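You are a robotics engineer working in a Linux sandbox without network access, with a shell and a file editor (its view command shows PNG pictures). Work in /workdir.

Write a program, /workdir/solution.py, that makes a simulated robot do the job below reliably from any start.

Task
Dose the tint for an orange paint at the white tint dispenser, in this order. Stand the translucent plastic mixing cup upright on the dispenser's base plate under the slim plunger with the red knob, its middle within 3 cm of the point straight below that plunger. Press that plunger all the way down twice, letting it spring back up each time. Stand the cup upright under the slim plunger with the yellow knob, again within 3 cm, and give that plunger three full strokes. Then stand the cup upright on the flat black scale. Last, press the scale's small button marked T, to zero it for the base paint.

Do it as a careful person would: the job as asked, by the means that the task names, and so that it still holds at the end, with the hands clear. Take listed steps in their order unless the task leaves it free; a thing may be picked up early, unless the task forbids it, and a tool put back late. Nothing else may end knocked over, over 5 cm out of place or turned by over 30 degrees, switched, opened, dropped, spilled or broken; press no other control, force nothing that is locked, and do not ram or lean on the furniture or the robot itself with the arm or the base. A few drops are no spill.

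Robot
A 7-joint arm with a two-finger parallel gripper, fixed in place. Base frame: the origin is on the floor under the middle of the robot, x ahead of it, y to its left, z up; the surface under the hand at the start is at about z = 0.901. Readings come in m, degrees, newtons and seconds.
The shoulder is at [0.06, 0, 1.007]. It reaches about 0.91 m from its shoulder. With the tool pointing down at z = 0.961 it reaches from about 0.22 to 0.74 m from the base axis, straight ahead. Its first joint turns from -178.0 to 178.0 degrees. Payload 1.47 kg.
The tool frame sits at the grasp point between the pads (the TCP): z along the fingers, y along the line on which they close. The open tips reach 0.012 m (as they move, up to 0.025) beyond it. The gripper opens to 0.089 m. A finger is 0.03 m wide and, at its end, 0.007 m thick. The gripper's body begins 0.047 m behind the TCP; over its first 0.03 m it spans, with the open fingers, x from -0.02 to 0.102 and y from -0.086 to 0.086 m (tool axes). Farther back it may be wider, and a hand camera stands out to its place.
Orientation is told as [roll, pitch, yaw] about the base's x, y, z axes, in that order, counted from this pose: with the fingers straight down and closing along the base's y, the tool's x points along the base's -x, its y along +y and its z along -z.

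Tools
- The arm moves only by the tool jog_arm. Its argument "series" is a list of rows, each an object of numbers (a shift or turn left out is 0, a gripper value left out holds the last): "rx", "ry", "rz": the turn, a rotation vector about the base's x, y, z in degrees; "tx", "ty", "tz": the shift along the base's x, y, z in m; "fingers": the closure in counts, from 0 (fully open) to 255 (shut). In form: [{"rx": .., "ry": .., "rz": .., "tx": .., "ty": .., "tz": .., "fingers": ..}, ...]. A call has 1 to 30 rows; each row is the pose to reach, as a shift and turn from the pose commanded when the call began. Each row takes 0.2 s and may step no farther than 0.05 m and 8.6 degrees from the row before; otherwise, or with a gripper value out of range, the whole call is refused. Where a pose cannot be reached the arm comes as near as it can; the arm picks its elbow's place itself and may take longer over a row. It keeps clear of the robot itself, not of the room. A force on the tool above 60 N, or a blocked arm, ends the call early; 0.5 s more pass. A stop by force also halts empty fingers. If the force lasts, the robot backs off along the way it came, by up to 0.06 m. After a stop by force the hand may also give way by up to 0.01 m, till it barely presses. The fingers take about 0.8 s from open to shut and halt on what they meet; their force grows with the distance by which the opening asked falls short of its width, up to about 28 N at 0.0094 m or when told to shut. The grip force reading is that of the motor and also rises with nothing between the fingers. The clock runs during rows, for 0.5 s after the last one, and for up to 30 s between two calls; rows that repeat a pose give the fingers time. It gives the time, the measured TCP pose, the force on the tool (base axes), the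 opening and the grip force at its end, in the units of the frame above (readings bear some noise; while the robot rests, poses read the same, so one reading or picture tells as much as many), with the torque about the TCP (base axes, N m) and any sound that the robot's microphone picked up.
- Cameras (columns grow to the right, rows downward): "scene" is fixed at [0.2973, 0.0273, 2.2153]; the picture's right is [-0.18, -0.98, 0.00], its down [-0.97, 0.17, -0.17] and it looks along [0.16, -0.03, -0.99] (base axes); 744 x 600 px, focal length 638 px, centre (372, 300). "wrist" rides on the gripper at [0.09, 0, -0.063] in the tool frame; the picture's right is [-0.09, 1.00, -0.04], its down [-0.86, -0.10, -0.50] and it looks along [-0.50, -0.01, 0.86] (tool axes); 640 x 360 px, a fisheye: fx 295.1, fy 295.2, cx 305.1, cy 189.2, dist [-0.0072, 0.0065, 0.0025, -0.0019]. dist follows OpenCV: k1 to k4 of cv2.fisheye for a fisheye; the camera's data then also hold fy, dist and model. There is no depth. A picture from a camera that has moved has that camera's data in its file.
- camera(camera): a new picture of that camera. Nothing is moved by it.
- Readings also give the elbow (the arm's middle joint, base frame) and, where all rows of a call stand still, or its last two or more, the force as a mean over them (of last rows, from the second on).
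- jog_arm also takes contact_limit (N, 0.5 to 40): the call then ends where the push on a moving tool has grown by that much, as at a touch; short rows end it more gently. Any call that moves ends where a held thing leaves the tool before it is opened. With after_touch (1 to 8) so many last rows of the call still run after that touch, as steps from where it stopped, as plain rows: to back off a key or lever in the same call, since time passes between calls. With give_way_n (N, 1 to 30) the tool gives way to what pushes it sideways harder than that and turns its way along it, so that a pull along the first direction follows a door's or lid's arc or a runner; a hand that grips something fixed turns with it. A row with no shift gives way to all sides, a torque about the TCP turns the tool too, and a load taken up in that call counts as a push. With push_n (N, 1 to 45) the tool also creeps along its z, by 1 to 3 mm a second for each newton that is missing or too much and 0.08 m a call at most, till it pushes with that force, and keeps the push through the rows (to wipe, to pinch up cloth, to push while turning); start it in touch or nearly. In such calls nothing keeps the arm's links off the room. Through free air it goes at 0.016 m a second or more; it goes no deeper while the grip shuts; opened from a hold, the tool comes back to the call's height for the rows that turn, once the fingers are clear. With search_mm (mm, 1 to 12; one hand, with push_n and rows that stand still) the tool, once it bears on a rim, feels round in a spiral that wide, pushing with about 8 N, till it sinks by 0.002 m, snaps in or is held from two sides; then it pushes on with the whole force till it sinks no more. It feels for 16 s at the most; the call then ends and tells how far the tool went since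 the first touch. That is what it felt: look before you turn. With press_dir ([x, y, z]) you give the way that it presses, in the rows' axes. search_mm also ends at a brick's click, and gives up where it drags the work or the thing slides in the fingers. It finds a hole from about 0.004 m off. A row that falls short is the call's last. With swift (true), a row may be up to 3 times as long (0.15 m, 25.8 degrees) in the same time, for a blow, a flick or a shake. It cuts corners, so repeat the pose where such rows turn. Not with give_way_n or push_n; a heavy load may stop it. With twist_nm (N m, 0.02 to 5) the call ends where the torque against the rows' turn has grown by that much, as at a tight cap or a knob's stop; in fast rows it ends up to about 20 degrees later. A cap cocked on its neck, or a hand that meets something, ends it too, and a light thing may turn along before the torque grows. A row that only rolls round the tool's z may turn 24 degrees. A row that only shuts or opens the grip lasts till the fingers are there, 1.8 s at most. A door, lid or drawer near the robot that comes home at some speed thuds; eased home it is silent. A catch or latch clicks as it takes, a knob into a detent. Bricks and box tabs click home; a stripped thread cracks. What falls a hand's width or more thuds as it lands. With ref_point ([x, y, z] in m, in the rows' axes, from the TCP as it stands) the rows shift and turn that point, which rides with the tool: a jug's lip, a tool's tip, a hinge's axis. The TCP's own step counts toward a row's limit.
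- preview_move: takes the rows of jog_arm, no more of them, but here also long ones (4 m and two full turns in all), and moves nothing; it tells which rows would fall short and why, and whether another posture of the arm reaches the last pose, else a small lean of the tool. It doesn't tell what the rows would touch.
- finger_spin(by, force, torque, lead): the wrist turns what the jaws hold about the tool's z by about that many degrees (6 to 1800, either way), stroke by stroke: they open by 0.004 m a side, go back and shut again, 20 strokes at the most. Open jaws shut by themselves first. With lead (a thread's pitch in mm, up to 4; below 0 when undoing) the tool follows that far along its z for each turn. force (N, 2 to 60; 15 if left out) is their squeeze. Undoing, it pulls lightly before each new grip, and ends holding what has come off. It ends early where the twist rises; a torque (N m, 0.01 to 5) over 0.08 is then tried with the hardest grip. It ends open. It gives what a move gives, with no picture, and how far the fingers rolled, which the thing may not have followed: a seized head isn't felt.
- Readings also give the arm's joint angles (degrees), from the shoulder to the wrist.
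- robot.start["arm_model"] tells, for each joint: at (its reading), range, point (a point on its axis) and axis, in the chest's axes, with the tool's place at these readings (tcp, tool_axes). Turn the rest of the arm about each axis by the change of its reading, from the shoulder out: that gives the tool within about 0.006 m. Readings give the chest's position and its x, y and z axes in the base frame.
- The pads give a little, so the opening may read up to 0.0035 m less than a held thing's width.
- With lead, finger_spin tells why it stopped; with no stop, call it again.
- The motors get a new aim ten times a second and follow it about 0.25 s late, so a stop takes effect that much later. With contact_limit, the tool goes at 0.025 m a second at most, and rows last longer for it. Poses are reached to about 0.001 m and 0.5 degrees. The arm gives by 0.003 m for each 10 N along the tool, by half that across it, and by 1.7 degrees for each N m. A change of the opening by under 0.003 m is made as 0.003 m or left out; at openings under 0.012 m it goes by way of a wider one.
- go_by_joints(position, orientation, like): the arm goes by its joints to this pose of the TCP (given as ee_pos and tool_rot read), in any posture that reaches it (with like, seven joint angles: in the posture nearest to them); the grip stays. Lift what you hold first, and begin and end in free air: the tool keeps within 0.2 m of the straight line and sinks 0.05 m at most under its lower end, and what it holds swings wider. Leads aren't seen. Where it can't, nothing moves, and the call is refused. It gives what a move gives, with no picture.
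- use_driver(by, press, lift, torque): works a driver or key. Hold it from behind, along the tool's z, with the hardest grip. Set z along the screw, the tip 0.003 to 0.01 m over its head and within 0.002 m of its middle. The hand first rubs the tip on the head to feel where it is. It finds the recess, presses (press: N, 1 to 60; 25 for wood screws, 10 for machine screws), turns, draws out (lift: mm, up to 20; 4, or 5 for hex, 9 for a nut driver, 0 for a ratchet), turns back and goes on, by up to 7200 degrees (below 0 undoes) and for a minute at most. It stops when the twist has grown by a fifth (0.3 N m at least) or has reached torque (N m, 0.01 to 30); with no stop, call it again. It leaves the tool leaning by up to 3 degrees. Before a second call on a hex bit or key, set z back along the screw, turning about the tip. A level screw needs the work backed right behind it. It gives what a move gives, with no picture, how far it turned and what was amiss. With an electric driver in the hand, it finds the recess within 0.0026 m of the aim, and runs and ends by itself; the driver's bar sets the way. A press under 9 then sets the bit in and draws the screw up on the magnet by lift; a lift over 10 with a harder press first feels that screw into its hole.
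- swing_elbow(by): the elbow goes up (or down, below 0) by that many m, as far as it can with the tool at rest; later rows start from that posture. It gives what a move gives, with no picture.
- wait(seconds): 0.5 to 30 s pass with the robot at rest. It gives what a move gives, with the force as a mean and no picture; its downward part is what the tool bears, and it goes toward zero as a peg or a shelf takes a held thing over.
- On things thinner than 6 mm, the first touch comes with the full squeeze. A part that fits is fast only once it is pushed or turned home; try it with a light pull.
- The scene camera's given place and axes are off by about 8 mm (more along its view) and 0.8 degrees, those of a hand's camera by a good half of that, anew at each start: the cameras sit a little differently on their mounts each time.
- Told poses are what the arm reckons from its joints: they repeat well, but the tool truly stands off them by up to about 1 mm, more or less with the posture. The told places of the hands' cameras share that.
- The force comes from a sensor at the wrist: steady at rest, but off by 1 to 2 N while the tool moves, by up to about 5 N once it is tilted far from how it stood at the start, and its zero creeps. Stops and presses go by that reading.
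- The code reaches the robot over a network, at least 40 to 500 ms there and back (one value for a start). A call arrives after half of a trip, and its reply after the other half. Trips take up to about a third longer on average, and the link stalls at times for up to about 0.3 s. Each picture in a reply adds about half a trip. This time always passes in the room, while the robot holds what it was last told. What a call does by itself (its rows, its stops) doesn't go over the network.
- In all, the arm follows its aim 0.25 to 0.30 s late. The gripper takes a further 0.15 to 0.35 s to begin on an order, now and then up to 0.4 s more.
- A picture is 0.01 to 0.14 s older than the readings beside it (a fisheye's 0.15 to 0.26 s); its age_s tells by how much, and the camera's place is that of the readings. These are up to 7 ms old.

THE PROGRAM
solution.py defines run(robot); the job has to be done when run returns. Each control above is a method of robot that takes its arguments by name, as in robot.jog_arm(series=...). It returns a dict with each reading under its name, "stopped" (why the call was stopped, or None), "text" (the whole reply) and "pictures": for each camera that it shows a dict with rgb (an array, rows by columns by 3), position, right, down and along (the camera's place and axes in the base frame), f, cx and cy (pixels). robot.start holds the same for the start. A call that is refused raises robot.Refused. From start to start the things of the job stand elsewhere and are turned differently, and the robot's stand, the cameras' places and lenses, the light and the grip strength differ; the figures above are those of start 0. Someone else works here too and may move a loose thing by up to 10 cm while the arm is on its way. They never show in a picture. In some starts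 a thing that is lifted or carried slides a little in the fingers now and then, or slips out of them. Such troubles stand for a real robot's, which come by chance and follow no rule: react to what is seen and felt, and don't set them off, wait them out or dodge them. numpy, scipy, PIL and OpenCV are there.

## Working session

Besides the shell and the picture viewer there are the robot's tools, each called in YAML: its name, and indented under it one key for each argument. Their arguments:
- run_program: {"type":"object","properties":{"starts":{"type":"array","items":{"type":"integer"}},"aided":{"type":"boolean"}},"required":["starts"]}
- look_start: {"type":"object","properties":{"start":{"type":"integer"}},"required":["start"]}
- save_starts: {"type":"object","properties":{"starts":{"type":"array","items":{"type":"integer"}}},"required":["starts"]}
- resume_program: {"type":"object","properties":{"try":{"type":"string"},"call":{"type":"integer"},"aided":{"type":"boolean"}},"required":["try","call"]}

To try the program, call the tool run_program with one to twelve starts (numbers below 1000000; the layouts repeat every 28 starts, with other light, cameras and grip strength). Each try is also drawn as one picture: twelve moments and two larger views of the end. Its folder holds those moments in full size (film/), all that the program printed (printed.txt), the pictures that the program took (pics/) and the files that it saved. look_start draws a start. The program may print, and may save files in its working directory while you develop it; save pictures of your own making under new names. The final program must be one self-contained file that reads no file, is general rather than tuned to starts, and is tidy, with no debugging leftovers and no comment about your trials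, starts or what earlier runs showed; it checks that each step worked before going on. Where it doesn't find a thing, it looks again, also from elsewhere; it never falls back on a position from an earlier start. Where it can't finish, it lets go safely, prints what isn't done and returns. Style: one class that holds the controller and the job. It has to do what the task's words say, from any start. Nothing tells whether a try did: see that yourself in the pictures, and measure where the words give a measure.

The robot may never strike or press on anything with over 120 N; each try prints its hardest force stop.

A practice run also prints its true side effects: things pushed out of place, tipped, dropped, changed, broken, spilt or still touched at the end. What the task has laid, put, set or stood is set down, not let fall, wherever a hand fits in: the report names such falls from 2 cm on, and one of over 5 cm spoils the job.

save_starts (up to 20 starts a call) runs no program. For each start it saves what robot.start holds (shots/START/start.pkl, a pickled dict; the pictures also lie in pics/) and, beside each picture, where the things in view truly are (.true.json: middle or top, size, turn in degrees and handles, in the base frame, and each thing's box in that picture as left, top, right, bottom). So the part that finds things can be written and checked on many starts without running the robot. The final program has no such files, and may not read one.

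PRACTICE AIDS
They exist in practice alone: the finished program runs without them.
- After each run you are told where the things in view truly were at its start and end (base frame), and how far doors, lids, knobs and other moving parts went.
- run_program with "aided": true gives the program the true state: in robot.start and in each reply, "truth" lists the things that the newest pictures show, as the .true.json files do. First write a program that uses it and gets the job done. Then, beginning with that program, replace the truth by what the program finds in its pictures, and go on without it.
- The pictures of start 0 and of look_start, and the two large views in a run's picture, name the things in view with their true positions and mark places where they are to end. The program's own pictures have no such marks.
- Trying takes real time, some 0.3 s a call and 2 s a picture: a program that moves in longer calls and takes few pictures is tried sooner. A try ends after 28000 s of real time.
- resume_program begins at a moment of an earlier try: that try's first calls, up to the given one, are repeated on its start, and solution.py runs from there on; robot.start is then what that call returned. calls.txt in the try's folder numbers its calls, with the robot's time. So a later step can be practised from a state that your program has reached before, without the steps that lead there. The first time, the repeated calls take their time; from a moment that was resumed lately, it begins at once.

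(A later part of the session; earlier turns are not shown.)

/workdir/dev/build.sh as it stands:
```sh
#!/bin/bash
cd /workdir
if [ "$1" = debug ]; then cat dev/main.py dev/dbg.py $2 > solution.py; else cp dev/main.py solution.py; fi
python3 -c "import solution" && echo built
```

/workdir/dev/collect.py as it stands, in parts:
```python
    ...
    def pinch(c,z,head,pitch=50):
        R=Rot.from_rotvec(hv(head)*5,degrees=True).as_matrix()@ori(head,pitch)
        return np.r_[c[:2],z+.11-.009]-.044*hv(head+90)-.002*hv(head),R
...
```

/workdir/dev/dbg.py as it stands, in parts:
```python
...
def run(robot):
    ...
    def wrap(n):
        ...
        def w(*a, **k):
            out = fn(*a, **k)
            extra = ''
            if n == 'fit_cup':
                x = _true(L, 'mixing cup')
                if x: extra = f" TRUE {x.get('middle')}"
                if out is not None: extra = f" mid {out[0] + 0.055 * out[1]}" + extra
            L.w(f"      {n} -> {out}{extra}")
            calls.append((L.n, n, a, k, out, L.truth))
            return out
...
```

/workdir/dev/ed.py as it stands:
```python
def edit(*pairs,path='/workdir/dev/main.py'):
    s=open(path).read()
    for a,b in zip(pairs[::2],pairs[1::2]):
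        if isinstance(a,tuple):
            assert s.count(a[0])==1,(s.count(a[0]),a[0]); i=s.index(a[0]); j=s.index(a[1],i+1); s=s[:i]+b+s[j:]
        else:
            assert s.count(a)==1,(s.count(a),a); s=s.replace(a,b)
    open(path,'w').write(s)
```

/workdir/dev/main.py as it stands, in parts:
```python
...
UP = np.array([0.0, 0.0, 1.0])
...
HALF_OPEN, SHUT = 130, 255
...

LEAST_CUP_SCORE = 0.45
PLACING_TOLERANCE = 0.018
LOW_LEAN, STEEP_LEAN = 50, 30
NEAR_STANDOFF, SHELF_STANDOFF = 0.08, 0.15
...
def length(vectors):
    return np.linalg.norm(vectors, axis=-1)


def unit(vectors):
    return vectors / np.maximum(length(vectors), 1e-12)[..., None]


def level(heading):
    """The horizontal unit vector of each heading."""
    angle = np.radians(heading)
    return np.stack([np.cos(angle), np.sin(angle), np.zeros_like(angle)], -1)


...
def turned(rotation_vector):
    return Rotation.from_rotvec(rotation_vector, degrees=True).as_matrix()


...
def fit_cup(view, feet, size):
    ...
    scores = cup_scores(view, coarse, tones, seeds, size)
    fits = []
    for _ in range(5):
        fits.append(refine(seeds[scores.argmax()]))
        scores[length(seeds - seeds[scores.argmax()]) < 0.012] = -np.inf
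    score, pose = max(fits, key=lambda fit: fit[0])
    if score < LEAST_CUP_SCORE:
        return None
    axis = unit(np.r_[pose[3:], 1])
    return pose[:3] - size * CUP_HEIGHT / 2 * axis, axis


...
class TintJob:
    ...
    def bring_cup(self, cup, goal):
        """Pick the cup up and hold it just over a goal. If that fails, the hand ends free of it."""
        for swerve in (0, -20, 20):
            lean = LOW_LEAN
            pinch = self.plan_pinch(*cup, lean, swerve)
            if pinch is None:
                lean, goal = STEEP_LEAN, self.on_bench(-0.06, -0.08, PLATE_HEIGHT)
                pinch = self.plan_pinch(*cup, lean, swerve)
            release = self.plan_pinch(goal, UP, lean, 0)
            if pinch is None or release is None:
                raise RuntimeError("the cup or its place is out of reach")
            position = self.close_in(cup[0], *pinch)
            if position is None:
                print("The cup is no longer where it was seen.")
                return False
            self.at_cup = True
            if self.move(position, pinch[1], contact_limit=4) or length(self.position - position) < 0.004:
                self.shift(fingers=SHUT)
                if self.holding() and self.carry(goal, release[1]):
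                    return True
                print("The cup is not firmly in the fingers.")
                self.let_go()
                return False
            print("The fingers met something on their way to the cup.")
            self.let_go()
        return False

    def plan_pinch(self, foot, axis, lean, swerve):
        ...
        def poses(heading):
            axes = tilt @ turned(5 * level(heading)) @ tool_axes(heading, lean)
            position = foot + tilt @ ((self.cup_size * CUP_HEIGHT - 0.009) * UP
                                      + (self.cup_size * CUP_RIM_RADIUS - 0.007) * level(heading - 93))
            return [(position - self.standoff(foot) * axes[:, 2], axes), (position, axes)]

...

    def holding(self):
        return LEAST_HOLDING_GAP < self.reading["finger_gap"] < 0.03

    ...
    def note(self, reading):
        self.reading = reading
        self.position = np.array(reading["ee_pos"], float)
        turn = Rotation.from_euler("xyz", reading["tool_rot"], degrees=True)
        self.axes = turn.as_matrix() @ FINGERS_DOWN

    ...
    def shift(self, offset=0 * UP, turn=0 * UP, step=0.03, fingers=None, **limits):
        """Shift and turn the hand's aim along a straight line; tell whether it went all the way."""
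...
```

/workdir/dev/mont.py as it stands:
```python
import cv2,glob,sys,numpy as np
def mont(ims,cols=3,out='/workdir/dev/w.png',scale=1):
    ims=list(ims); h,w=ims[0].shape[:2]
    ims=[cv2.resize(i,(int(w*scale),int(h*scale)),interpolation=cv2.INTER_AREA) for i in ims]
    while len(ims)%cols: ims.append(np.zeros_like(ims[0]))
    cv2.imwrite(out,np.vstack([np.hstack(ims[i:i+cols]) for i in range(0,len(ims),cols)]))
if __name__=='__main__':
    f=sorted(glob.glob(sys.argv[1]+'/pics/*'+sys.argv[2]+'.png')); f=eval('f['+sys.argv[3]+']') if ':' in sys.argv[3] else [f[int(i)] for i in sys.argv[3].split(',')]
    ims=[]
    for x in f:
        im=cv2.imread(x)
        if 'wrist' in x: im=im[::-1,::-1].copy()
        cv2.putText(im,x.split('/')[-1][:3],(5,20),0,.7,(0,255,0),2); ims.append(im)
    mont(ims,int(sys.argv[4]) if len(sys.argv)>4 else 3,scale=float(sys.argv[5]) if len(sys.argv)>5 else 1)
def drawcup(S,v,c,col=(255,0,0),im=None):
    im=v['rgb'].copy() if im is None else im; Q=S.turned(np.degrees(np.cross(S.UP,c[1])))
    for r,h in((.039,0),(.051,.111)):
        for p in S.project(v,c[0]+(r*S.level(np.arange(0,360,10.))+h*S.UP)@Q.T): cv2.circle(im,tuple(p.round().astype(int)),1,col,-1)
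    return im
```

resume_program:
  try: "015_start199"
  call: 227

```text
start 199: the program ran to its end; ended at 226 s after 1 calls; force stops 1, the hardest at 60 N; side effects: none; picture: runs/017_start199/film.png
truly, at the start (base frame, m): mixing cup middle [0.395, -0.312, 0.959], turned 138.0 degrees; tint dispenser stand top [0.468, -0.522, 0.916], turned -135.0 degrees; red tint plunger middle [0.588, -0.387, 1.274], slid to -0.0 (shut 0.0, open 0.016); yellow tint plunger middle [0.503, -0.473, 1.274], slid to -0.0 (shut 0.0, open 0.016); paint scale pan top [0.656, -0.065, 0.922], turned -144.0 degrees; paint scale tare button middle [0.55, -0.013, 0.923], slid to -0.0 (shut 0.0, open 0.002); air vent cover middle [0.486, -0.127, 0.914], turned 144.0 degrees; paddle stick middle [0.299, -0.247, 0.907], turned -135.0 degrees; paint scale middle [0.645, -0.05, 0.913], turned -144.0 degrees
truly, at the end (base frame, m): mixing cup middle [0.653, -0.066, 0.977], turned 175.0 degrees; tint dispenser stand top [0.468, -0.522, 0.916], turned -135.0 degrees; red tint plunger middle [0.588, -0.387, 1.274], slid to -0.0 (shut 0.0, open 0.016); yellow tint plunger middle [0.503, -0.473, 1.274], slid to -0.0 (shut 0.0, open 0.016); paint scale pan top [0.656, -0.065, 0.922], turned -144.0 degrees; paint scale tare button middle [0.551, -0.013, 0.923], slid to -0.0 (shut 0.0, open 0.002); paint scale middle [0.646, -0.05, 0.913], turned -144.0 degrees; air vent cover middle [0.486, -0.127, 0.914], turned 144.0 degrees; paddle stick middle [0.299, -0.247, 0.907], turned -135.0 degrees; label printer print button middle [0.792, -0.294, 1.01], slid to -0.0 (shut 0.0, open 0.004); label printer power switch middle [0.848, -0.237, 1.007], turned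 to -12.0 degrees (shut -12.0, open 12.0)
truly, parts that move: red tint plunger slides from 0 (shut) to 16 (open) mm: -0 at the start, -0 to 16 on the way, -0 at the end; yellow tint plunger slides from 0 (shut) to 16 (open) mm: -0 at the start, -0 to 16 on the way, -0 at the end; paint scale tare button slides from 0 (shut) to 2 (open) mm: -0 at the start, -0 to 2 on the way, -0 at the end; blue tint plunger slides from 0 (shut) to 16 (open) mm: -0 at the start, -0 to -0 on the way, -0 at the end; black tint plunger slides from 0 (shut) to 16 (open) mm: -0 at the start, -0 to -0 on the way, -0 at the end; spray booth fan switch turns from -12 (shut) to 12 (open) degrees: -12 at the start, -12 to -12 on the way, -12 at the end; label printer print button slides from 0 (shut) to 4 (open) mm: -0 at the start, -0 to -0 on the way, -0 at the end; label printer power switch turns from -12 (shut) to 12 (open) degrees: -12 at the start, -12 to -12 on the way, -12 at the end
time_s: 224.3
ee_pos: [0.5598, -0.0182, 0.9491]
tool_rot: [0.2, -11.7, -37.3]
force: [-7.5, 1.9, 14.0]
moment: [0.11, 0.37, 0.03]
finger_gap: 0.0
gripper_force: 15.7
joint angles: [86.0, 21.1, -91.2, 121.8, 19.5, 50.0, -157.5]
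elbow: [0.1199, 0.1011, 1.2811]
joints allow a turn about the tool's z of: [360.0, -70.0]
chest position: [-0.0002, -0.0001, 1.0069]
chest axes: [[1.0, 0.0, 0.0002], [0.0, 1.0, 0.0], [-0.0002, 0.0, 1.0]]
stops so far: 1, the hardest at 60 N
time_s: 226.1
ee_pos: [0.5595, -0.0184, 0.9763]
tool_rot: [0.3, -11.8, -37.4]
force: [0.0, 0.1, -0.7]
moment: [-0.02, -0.03, 0.0]
finger_gap: 0.0
gripper_force: 16.7
joint angles: [90.4, 20.7, -96.7, 119.3, 18.1, 54.0, -157.0]
elbow: [0.111, 0.0979, 1.2829]
joints allow a turn about the tool's z of: [360.0, -30.0]
chest position: [0.0, -0.0001, 1.0069]
chest axes: [[1.0, 0.0, 0.0], [0.0, 1.0, 0.0], [0.0, 0.0, 1.0]]
stops so far: 1, the hardest at 60 N
```

```bash
cd /workdir && cat > solution.py <<'E'
def run(robot):
    t=robot.start['text']; print([l for l in t.split('\n') if 'stop' in l or 'force' in l or 'ee_pos' in l or 'joint a' in l])
E
```

```text
(no output)
```

resume_program:
  try: "015_start199"
  call: 168

```text
start 199: the program ran to its end; ended at 166 s after 0 calls; force stops 1, the hardest at 60 N; side effects: none; picture: runs/018_start199/film.png
truly, at the start (base frame, m): mixing cup middle [0.395, -0.312, 0.959], turned 138.0 degrees; tint dispenser stand top [0.468, -0.522, 0.916], turned -135.0 degrees; red tint plunger middle [0.588, -0.387, 1.274], slid to -0.0 (shut 0.0, open 0.016); yellow tint plunger middle [0.503, -0.473, 1.274], slid to -0.0 (shut 0.0, open 0.016); paint scale pan top [0.656, -0.065, 0.922], turned -144.0 degrees; paint scale tare button middle [0.55, -0.013, 0.923], slid to -0.0 (shut 0.0, open 0.002); air vent cover middle [0.486, -0.127, 0.914], turned 144.0 degrees; paddle stick middle [0.299, -0.247, 0.907], turned -135.0 degrees; paint scale middle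 [0.645, -0.05, 0.913], turned -144.0 degrees
truly, at the end (base frame, m): mixing cup middle [0.498, -0.472, 0.971], turned 133.0 degrees; red tint plunger middle [0.588, -0.387, 1.274], slid to -0.0 (shut 0.0, open 0.016); yellow tint plunger middle [0.503, -0.473, 1.274], slid to -0.0 (shut 0.0, open 0.016); paint scale pan top [0.656, -0.065, 0.922], turned -144.0 degrees; paint scale tare button middle [0.55, -0.013, 0.923], slid to -0.0 (shut 0.0, open 0.002); blue tint plunger middle [0.419, -0.558, 1.274], slid to -0.0 (shut 0.0, open 0.016); black tint plunger middle [0.335, -0.644, 1.274], slid to -0.0 (shut 0.0, open 0.016); paint tin lid middle [0.302, -0.41, 1.014], turned -120.0 degrees; white base tin middle [0.302, -0.411, 0.958], turned -120.0 degrees
truly, parts that move: red tint plunger slides from 0 (shut) to 16 (open) mm: -0 at the start, -0 to 16 on the way, -0 at the end; yellow tint plunger slides from 0 (shut) to 16 (open) mm: -0 at the start, -0 to 16 on the way, -0 at the end; paint scale tare button slides from 0 (shut) to 2 (open) mm: -0 at the start, -0 to -0 on the way, -0 at the end; blue tint plunger slides from 0 (shut) to 16 (open) mm: -0 at the start, -0 to -0 on the way, -0 at the end; black tint plunger slides from 0 (shut) to 16 (open) mm: -0 at the start, -0 to -0 on the way, -0 at the end; spray booth fan switch turns from -12 (shut) to 12 (open) degrees: -12 at the start, -12 to -12 on the way, -12 at the end; label printer print button slides from 0 (shut) to 4 (open) mm: -0 at the start, -0 to -0 on the way, -0 at the end; label printer power switch turns from -12 (shut) to 12 (open) degrees: -12 at the start, -12 to -12 on the way, -12 at the end
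['ee_pos: [0.4005, -0.3708, 1.3405]', 'force: [0.2, 0.0, -0.7]', 'gripper_force: 17.6', 'joint angles: [52.8, 41.4, -127.2, 90.3, 21.6, 64.7, -163.8]', 'stops so far: 1, the hardest at 60 N']
```

resume_program:
  try: "015_start199"
  call: 224

```text
start 199: the program ran to its end; ended at 221 s after 0 calls; force stops 0; side effects: none; picture: runs/019_start199/film.png
truly, at the start (base frame, m): mixing cup middle [0.395, -0.312, 0.959], turned 138.0 degrees; tint dispenser stand top [0.468, -0.522, 0.916], turned -135.0 degrees; red tint plunger middle [0.588, -0.387, 1.274], slid to -0.0 (shut 0.0, open 0.016); yellow tint plunger middle [0.503, -0.473, 1.274], slid to -0.0 (shut 0.0, open 0.016); paint scale pan top [0.656, -0.065, 0.922], turned -144.0 degrees; paint scale tare button middle [0.55, -0.013, 0.923], slid to -0.0 (shut 0.0, open 0.002); air vent cover middle [0.486, -0.127, 0.914], turned 144.0 degrees; paddle stick middle [0.299, -0.247, 0.907], turned -135.0 degrees; paint scale middle [0.645, -0.05, 0.913], turned -144.0 degrees
truly, at the end (base frame, m): mixing cup middle [0.653, -0.066, 0.977], turned 175.0 degrees; tint dispenser stand top [0.468, -0.522, 0.916], turned -135.0 degrees; red tint plunger middle [0.588, -0.387, 1.274], slid to -0.0 (shut 0.0, open 0.016); yellow tint plunger middle [0.503, -0.473, 1.274], slid to -0.0 (shut 0.0, open 0.016); paint scale pan top [0.656, -0.065, 0.922], turned -144.0 degrees; paint scale tare button middle [0.55, -0.013, 0.923], slid to -0.0 (shut 0.0, open 0.002); paint scale middle [0.645, -0.05, 0.913], turned -144.0 degrees; air vent cover middle [0.486, -0.127, 0.914], turned 144.0 degrees; paddle stick middle [0.299, -0.247, 0.907], turned -135.0 degrees;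 label printer print button middle [0.792, -0.294, 1.01], slid to -0.0 (shut 0.0, open 0.004); label printer power switch middle [0.848, -0.237, 1.007], turned to -12.0 degrees (shut -12.0, open 12.0)
truly, parts that move: red tint plunger slides from 0 (shut) to 16 (open) mm: -0 at the start, -0 to -0 on the way, -0 at the end; yellow tint plunger slides from 0 (shut) to 16 (open) mm: -0 at the start, -0 to -0 on the way, -0 at the end; paint scale tare button slides from 0 (shut) to 2 (open) mm: -0 at the start, -0 to -0 on the way, -0 at the end; blue tint plunger slides from 0 (shut) to 16 (open) mm: -0 at the start, -0 to -0 on the way, -0 at the end; black tint plunger slides from 0 (shut) to 16 (open) mm: -0 at the start, -0 to -0 on the way, -0 at the end; spray booth fan switch turns from -12 (shut) to 12 (open) degrees: -12 at the start, -12 to -12 on the way, -12 at the end; label printer print button slides from 0 (shut) to 4 (open) mm: -0 at the start, -0 to -0 on the way, -0 at the end; label printer power switch turns from -12 (shut) to 12 (open) degrees: -12 at the start, -12 to -12 on the way, -12 at the end
['ee_pos: [0.559, -0.0181, 0.958]', 'force: [-0.5, 0.3, -0.4]', 'gripper_force: 16.9', 'joint angles: [88.4, 20.7, -93.7, 121.4, 18.5, 50.9, -157.0]', 'stops so far: 1, the hardest at 60 N']
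```

resume_program:
  try: "015_start199"
  call: 133

```text
start 199: the program ran to its end; ended at 133 s after 0 calls; force stops 1, the hardest at 60 N; side effects: tinter yellow was pressed out of turn; tinter yellow is still touched; picture: runs/020_start199/film.png
truly, at the start (base frame, m): mixing cup middle [0.395, -0.312, 0.959], turned 138.0 degrees; tint dispenser stand top [0.468, -0.522, 0.916], turned -135.0 degrees; red tint plunger middle [0.588, -0.387, 1.274], slid to -0.0 (shut 0.0, open 0.016); yellow tint plunger middle [0.503, -0.473, 1.274], slid to -0.0 (shut 0.0, open 0.016); paint scale pan top [0.656, -0.065, 0.922], turned -144.0 degrees; paint scale tare button middle [0.55, -0.013, 0.923], slid to -0.0 (shut 0.0, open 0.002); air vent cover middle [0.486, -0.127, 0.914], turned 144.0 degrees; paddle stick middle [0.299, -0.247, 0.907], turned -135.0 degrees; paint scale middle [0.645, -0.05, 0.913], turned -144.0 degrees
truly, at the end (base frame, m): mixing cup middle [0.498, -0.472, 0.971], turned 133.0 degrees; tint dispenser stand top [0.468, -0.522, 0.916], turned -135.0 degrees; red tint plunger middle [0.588, -0.387, 1.274], slid to -0.0 (shut 0.0, open 0.016); yellow tint plunger middle [0.503, -0.473, 1.258], slid to 0.016 (shut 0.0, open 0.016); paint scale pan top [0.656, -0.065, 0.922], turned -144.0 degrees; paint scale tare button middle [0.55, -0.013, 0.923], slid to -0.0 (shut 0.0, open 0.002); blue tint plunger middle [0.419, -0.558, 1.274], slid to -0.0 (shut 0.0, open 0.016); black tint plunger middle [0.335, -0.644, 1.274], slid to -0.0 (shut 0.0, open 0.016); paint tin lid middle [0.302, -0.41, 1.014], turned -120.0 degrees; white base tin middle [0.302, -0.411, 0.958], turned -120.0 degrees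; label printer plug middle [0.914, -0.484, 1.158], turned -135.0 degrees; label printer print button middle [0.792, -0.294, 1.01], slid to -0.0 (shut 0.0, open 0.004)
truly, parts that move: red tint plunger slides from 0 (shut) to 16 (open) mm: -0 at the start, -0 to 16 on the way, -0 at the end; yellow tint plunger slides from 0 (shut) to 16 (open) mm: -0 at the start, -0 to 16 on the way, 16 at the end; paint scale tare button slides from 0 (shut) to 2 (open) mm: -0 at the start, -0 to -0 on the way, -0 at the end; blue tint plunger slides from 0 (shut) to 16 (open) mm: -0 at the start, -0 to -0 on the way, -0 at the end; black tint plunger slides from 0 (shut) to 16 (open) mm: -0 at the start, -0 to -0 on the way, -0 at the end; spray booth fan switch turns from -12 (shut) to 12 (open) degrees: -12 at the start, -12 to -12 on the way, -12 at the end; label printer print button slides from 0 (shut) to 4 (open) mm: -0 at the start, -0 to -0 on the way, -0 at the end; label printer power switch turns from -12 (shut) to 12 (open) degrees: -12 at the start, -12 to -12 on the way, -12 at the end
['ee_pos: [0.5031, -0.4635, 1.2936]', 'force: [8.3, -7.0, 47.4]', 'gripper_force: 15.7', 'joint angles: [23.0, 44.2, -100.9, 76.1, 29.1, 55.5, -158.9]', 'stops so far: 1, the hardest at 60 N']
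```

resume_program:
  try: "015_start199"
  call: 87

```text
start 199: the program ran to its end; ended at 84 s after 0 calls; force stops 0; side effects: none; picture: runs/021_start199/film.png
truly, at the start (base frame, m): mixing cup middle [0.395, -0.312, 0.959], turned 138.0 degrees; tint dispenser stand top [0.468, -0.522, 0.916], turned -135.0 degrees; red tint plunger middle [0.588, -0.387, 1.274], slid to -0.0 (shut 0.0, open 0.016); yellow tint plunger middle [0.503, -0.473, 1.274], slid to -0.0 (shut 0.0, open 0.016); paint scale pan top [0.656, -0.065, 0.922], turned -144.0 degrees; paint scale tare button middle [0.55, -0.013, 0.923], slid to -0.0 (shut 0.0, open 0.002); air vent cover middle [0.486, -0.127, 0.914], turned 144.0 degrees; paddle stick middle [0.299, -0.247, 0.907], turned -135.0 degrees; paint scale middle [0.645, -0.05, 0.913], turned -144.0 degrees
truly, at the end (base frame, m): mixing cup middle [0.582, -0.384, 0.971], turned 139.0 degrees; tint dispenser stand top [0.468, -0.522, 0.916], turned -135.0 degrees; red tint plunger middle [0.588, -0.387, 1.274], slid to -0.0 (shut 0.0, open 0.016); yellow tint plunger middle [0.503, -0.473, 1.274], slid to -0.0 (shut 0.0, open 0.016); paint scale pan top [0.656, -0.065, 0.922], turned -144.0 degrees; paint scale tare button middle [0.55, -0.013, 0.923], slid to -0.0 (shut 0.0, open 0.002); blue tint plunger middle [0.419, -0.558, 1.274], slid to -0.0 (shut 0.0, open 0.016); paint tin lid middle [0.302, -0.41, 1.014], turned -120.0 degrees; black tint plunger middle [0.335, -0.644, 1.274], slid to -0.0 (shut 0.0, open 0.016)
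truly, parts that move: red tint plunger slides from 0 (shut) to 16 (open) mm: -0 at the start, -0 to 16 on the way, -0 at the end; yellow tint plunger slides from 0 (shut) to 16 (open) mm: -0 at the start, -0 to -0 on the way, -0 at the end; paint scale tare button slides from 0 (shut) to 2 (open) mm: -0 at the start, -0 to -0 on the way, -0 at the end; blue tint plunger slides from 0 (shut) to 16 (open) mm: -0 at the start, -0 to -0 on the way, -0 at the end; black tint plunger slides from 0 (shut) to 16 (open) mm: -0 at the start, -0 to -0 on the way, -0 at the end; spray booth fan switch turns from -12 (shut) to 12 (open) degrees: -12 at the start, -12 to -12 on the way, -12 at the end; label printer print button slides from 0 (shut) to 4 (open) mm: -0 at the start, -0 to -0 on the way, -0 at the end; label printer power switch turns from -12 (shut) to 12 (open) degrees: -12 at the start, -12 to -12 on the way, -12 at the end
['ee_pos: [0.4818, -0.2814, 1.3411]', 'force: [0.0, 0.3, -0.1]', 'gripper_force: 17.6', 'joint angles: [70.7, 34.9, -124.2, 87.8, 9.8, 65.1, -154.2]']
```

```bash
cd /workdir && cat > solution.py <<'E'
def run(robot):
    def show(r): print([l for l in r['text'].split('\n') if 'stop' in l or l.startswith('force') or 'ee_pos' in l or 'joint a' in l])
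    show(robot.start)
    show(robot.jog_arm(series=[{'tz':-0.005*i} for i in range(1,7)]))
    for i in range(9): show(robot.jog_arm(series=[{'tz':-0.004}]))
E
```

```text
(no output)
```

resume_program:
  try: "015_start199"
  call: 123

```text
start 199: the program ran to its end; ended at 133 s after 10 calls; force stops 1, the hardest at 60 N; side effects: tinter yellow was pressed out of turn; tinter yellow is still touched; picture: runs/022_start199/film.png
truly, at the start (base frame, m): mixing cup middle [0.395, -0.312, 0.959], turned 138.0 degrees; tint dispenser stand top [0.468, -0.522, 0.916], turned -135.0 degrees; red tint plunger middle [0.588, -0.387, 1.274], slid to -0.0 (shut 0.0, open 0.016); yellow tint plunger middle [0.503, -0.473, 1.274], slid to -0.0 (shut 0.0, open 0.016); paint scale pan top [0.656, -0.065, 0.922], turned -144.0 degrees; paint scale tare button middle [0.55, -0.013, 0.923], slid to -0.0 (shut 0.0, open 0.002); air vent cover middle [0.486, -0.127, 0.914], turned 144.0 degrees; paddle stick middle [0.299, -0.247, 0.907], turned -135.0 degrees; paint scale middle [0.645, -0.05, 0.913], turned -144.0 degrees
truly, at the end (base frame, m): mixing cup middle [0.498, -0.472, 0.971], turned 133.0 degrees; tint dispenser stand top [0.468, -0.522, 0.916], turned -135.0 degrees; red tint plunger middle [0.588, -0.387, 1.274], slid to -0.0 (shut 0.0, open 0.016); yellow tint plunger middle [0.503, -0.473, 1.258], slid to 0.016 (shut 0.0, open 0.016); paint scale pan top [0.656, -0.065, 0.922], turned -144.0 degrees; paint scale tare button middle [0.55, -0.013, 0.923], slid to -0.0 (shut 0.0, open 0.002); blue tint plunger middle [0.419, -0.558, 1.274], slid to -0.0 (shut 0.0, open 0.016); black tint plunger middle [0.335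, -0.644, 1.274], slid to -0.0 (shut 0.0, open 0.016); paint tin lid middle [0.302, -0.41, 1.014], turned -120.0 degrees; white base tin middle [0.302, -0.411, 0.958], turned -120.0 degrees; label printer plug middle [0.914, -0.484, 1.158], turned -135.0 degrees; label printer print button middle [0.792, -0.294, 1.01], slid to -0.0 (shut 0.0, open 0.004)
truly, parts that move: red tint plunger slides from 0 (shut) to 16 (open) mm: -0 at the start, -0 to -0 on the way, -0 at the end; yellow tint plunger slides from 0 (shut) to 16 (open) mm: -0 at the start, -0 to 16 on the way, 16 at the end; paint scale tare button slides from 0 (shut) to 2 (open) mm: -0 at the start, -0 to -0 on the way, -0 at the end; blue tint plunger slides from 0 (shut) to 16 (open) mm: -0 at the start, -0 to -0 on the way, -0 at the end; black tint plunger slides from 0 (shut) to 16 (open) mm: -0 at the start, -0 to -0 on the way, -0 at the end; label printer print button slides from 0 (shut) to 4 (open) mm: -0 at the start, -0 to -0 on the way, -0 at the end; label printer power switch turns from -12 (shut) to 12 (open) degrees: -12 at the start, -12 to -12 on the way, -12 at the end; label printer lid turns from 0 (shut) to 100 (open) degrees: -0 at the start, -0 to -0 on the way, -0 at the end
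['ee_pos: [0.5037, -0.4656, 1.3229]', 'force: [-0.2, -0.1, -0.7]', 'joint angles: [10.3, 41.4, -94.5, 58.2, 28.6, 69.4, -158.1]', 'stops so far: 1, the hardest at 60 N']
['ee_pos: [0.504, -0.4646, 1.3043]', 'force: [4.6, -2.5, 16.4]', 'joint angles: [17.3, 42.1, -97.3, 67.8, 27.9, 62.5, -158.3]', 'stops so far: 1, the hardest at 60 N']
['ee_pos: [0.5042, -0.4647, 1.3033]', 'force: [5.0, -4.0, 19.1]', 'joint angles: [18.0, 42.2, -97.7, 68.8, 27.8, 61.7, -158.3]', 'stops so far: 1, the hardest at 60 N']
['ee_pos: [0.504, -0.4644, 1.3016]', 'force: [6.1, -4.4, 22.8]', 'joint angles: [19.0, 42.4, -98.1, 70.1, 27.8, 60.6, -158.3]', 'stops so far: 1, the hardest at 60 N']
['ee_pos: [0.5039, -0.4642, 1.3002]', 'force: [6.8, -5.3, 26.0]', 'joint angles: [19.6, 42.5, -98.4, 71.0, 27.7, 59.8, -158.3]', 'stops so far: 1, the hardest at 60 N']
['ee_pos: [0.5038, -0.464, 1.299]', 'force: [6.0, -3.7, 29.1]', 'joint angles: [20.1, 42.6, -98.6, 71.7, 27.7, 59.1, -158.3]', 'stops so far: 1, the hardest at 60 N']
['ee_pos: [0.5039, -0.4642, 1.2973]', 'force: [6.8, -4.8, 32.1]', 'joint angles: [20.5, 43.6, -99.8, 72.5, 29.3, 58.8, -159.1]', 'stops so far: 1, the hardest at 60 N']
['ee_pos: [0.5037, -0.4639, 1.2962]', 'force: [7.7, -5.2, 35.4]', 'joint angles: [21.1, 43.8, -100.1, 73.5, 29.3, 58.0, -159.1]', 'stops so far: 1, the hardest at 60 N']
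['ee_pos: [0.5037, -0.4639, 1.2949]', 'force: [6.9, -5.5, 38.2]', 'joint angles: [21.6, 43.9, -100.3, 74.2, 29.3, 57.3, -159.0]', 'stops so far: 1, the hardest at 60 N']
['ee_pos: [0.5036, -0.4637, 1.2938]', 'force: [9.1, -6.8, 42.1]', 'joint angles: [22.4, 44.1, -100.6, 75.3, 29.3, 56.4, -159.0]', 'stops so far: 1, the hardest at 60 N']
['ee_pos: [0.5035, -0.4635, 1.2937]', 'force: [8.3, -7.3, 47.4]', 'joint angles: [22.9, 44.2, -100.9, 76.0, 29.3, 55.5, -159.0]', 'stops so far: 1, the hardest at 60 N']
```

```bash
cd /workdir && cat > solution.py <<'E'
def run(robot):
    def show(r): print([l for l in r['text'].split('\n') if 'stop' in l or l.startswith('force') or 'ee_pos' in l or 'joint a' in l or 'gap' in l])
    show(robot.start)
    show(robot.jog_arm(series=[{'tx':0,'fingers':255}]))
E
```

```text
(no output)
```

resume_program:
  try: "015_start199"
  call: 101

```text
start 199: the program ran to its end; ended at 100 s after 1 calls; force stops 1, the hardest at 60 N; side effects: mixing cup is still touched; picture: runs/023_start199/film.png
truly, at the start (base frame, m): mixing cup middle [0.395, -0.312, 0.959], turned 138.0 degrees; tint dispenser stand top [0.468, -0.522, 0.916], turned -135.0 degrees; red tint plunger middle [0.588, -0.387, 1.274], slid to -0.0 (shut 0.0, open 0.016); yellow tint plunger middle [0.503, -0.473, 1.274], slid to -0.0 (shut 0.0, open 0.016); paint scale pan top [0.656, -0.065, 0.922], turned -144.0 degrees; paint scale tare button middle [0.55, -0.013, 0.923], slid to -0.0 (shut 0.0, open 0.002); air vent cover middle [0.486, -0.127, 0.914], turned 144.0 degrees; paddle stick middle [0.299, -0.247, 0.907], turned -135.0 degrees; paint scale middle [0.645, -0.05, 0.913], turned -144.0 degrees
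truly, at the end (base frame, m): mixing cup middle [0.582, -0.389, 0.972], turned 135.0 degrees; tint dispenser stand top [0.468, -0.522, 0.916], turned -135.0 degrees; red tint plunger middle [0.588, -0.387, 1.274], slid to -0.0 (shut 0.0, open 0.016); yellow tint plunger middle [0.503, -0.473, 1.274], slid to -0.0 (shut 0.0, open 0.016); paint scale pan top [0.656, -0.065, 0.922], turned -144.0 degrees; paint scale tare button middle [0.55, -0.013, 0.923], slid to -0.0 (shut 0.0, open 0.002); paint tin lid middle [0.302, -0.41, 1.014], turned -120.0 degrees; white base tin middle [0.302, -0.411, 0.958], turned -120.0 degrees; label printer print button middle [0.792, -0.294, 1.01], slid to -0.0 (shut 0.0, open 0.004); air vent cover middle [0.486, -0.127, 0.914], turned 144.0 degrees; paddle stick middle [0.299, -0.247, 0.907], turned -135.0 degrees; blue tint plunger middle [0.419, -0.558, 1.274], slid to -0.0 (shut 0.0, open 0.016); label printer power switch middle [0.848, -0.237, 1.007], turned to -12.0 degrees (shut -12.0, open 12.0); label printer lid middle [0.887, -0.331, 0.996], turned to -0.0 degrees (shut 0.0, open 100.0); paint scale middle [0.645, -0.05, 0.913], turned -144.0 degrees; label printer cord middle [0.91, -0.464, 0.987]
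truly, parts that move: red tint plunger slides from 0 (shut) to 16 (open) mm: -0 at the start, -0 to -0 on the way, -0 at the end; yellow tint plunger slides from 0 (shut) to 16 (open) mm: -0 at the start, -0 to -0 on the way, -0 at the end; paint scale tare button slides from 0 (shut) to 2 (open) mm: -0 at the start, -0 to -0 on the way, -0 at the end; blue tint plunger slides from 0 (shut) to 16 (open) mm: -0 at the start, -0 to -0 on the way, -0 at the end; black tint plunger slides from 0 (shut) to 16 (open) mm: -0 at the start, -0 to -0 on the way, -0 at the end; label printer print button slides from 0 (shut) to 4 (open) mm: -0 at the start, -0 to -0 on the way, -0 at the end; label printer power switch turns from -12 (shut) to 12 (open) degrees: -12 at the start, -12 to -12 on the way, -12 at the end; label printer lid turns from 0 (shut) to 100 (open) degrees: -0 at the start, -0 to -0 on the way, -0 at the end
['ee_pos: [0.5376, -0.3825, 1.0167]', 'force: [-0.3, 0.3, -0.2]', 'finger_gap: 0.0432', 'joint angles: [42.9, 52.3, -87.4, 113.7, 20.5, 29.7, -128.3]']
['ee_pos: [0.5377, -0.383, 1.0178]', 'force: [-0.2, 0.2, -0.2]', 'finger_gap: 0.0093', 'joint angles: [42.8, 52.1, -87.4, 113.5, 20.4, 29.8, -128.4]', 'stops so far: 1, the hardest at 60 N', 'stopped in row 1: the force on the tool passed its limit at 60 N (the readings are from after the stop); the commanded pose is now the measured one']
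```

```bash
cd /workdir && python3 dev/mont.py runs/015_start199 wrist 91,96,99,105,108,116 3 0.7
```

```text
Traceback (most recent call last):
  File "/workdir/dev/mont.py", line 8, in <module>
    f=sorted(glob.glob(sys.argv[1]+'/pics/*'+sys.argv[2]+'.png')); f=eval('f['+sys.argv[3]+']') if ':' in sys.argv[3] else [f[int(i)] for i in sys.argv[3].split(',')]
                                                                                                                            ~^^^^^^^^
IndexError: list index out of range
```

View /workdir/dev/w.png

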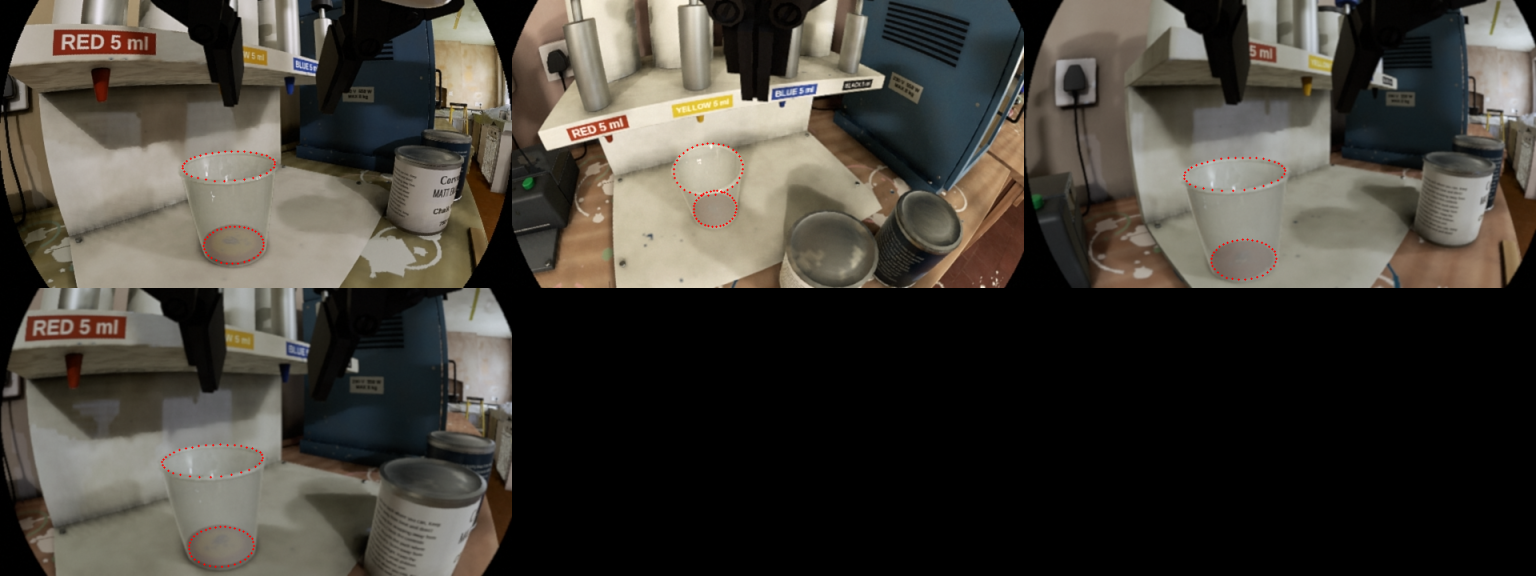

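```bash
cd /workdir && sed -i "s/x.get('middle')}/x.get('centre')} tilt {x.get('tilt')}/" dev/dbg.py && python3 - <<'E'
import sys; sys.path.insert(0,'dev')
from ed import edit
edit('''    axis = unit(np.r_[pose[3:], 1])
''','''    axis = unit(np.r_[pose[3:], 1]) if length(pose[3:]) > LEAST_VISIBLE_TILT else UP
''',
'LEAST_CUP_SCORE = 0.45\n','LEAST_CUP_SCORE = 0.45\nLEAST_VISIBLE_TILT = 0.08\n',
'turned(5 * level(heading))','turned(6 * level(heading))',
'level(heading - 93)','level(heading - 90)',
'''                self.shift(fingers=SHUT)
''','''                self.pinch()
''',
'''    def holding(self):''','''    def pinch(self):
        """Shut the fingers, the last of the way in small steps."""
        rows = [{"fingers": closure} for closure in (175, 185, 195, 205, 215, 225, 240, SHUT, SHUT)]
        self.note(self.robot.jog_arm(series=rows))
        self.shift(fingers=SHUT)

    def holding(self):''')
E
dev/build.sh debug
```

```text
built
```

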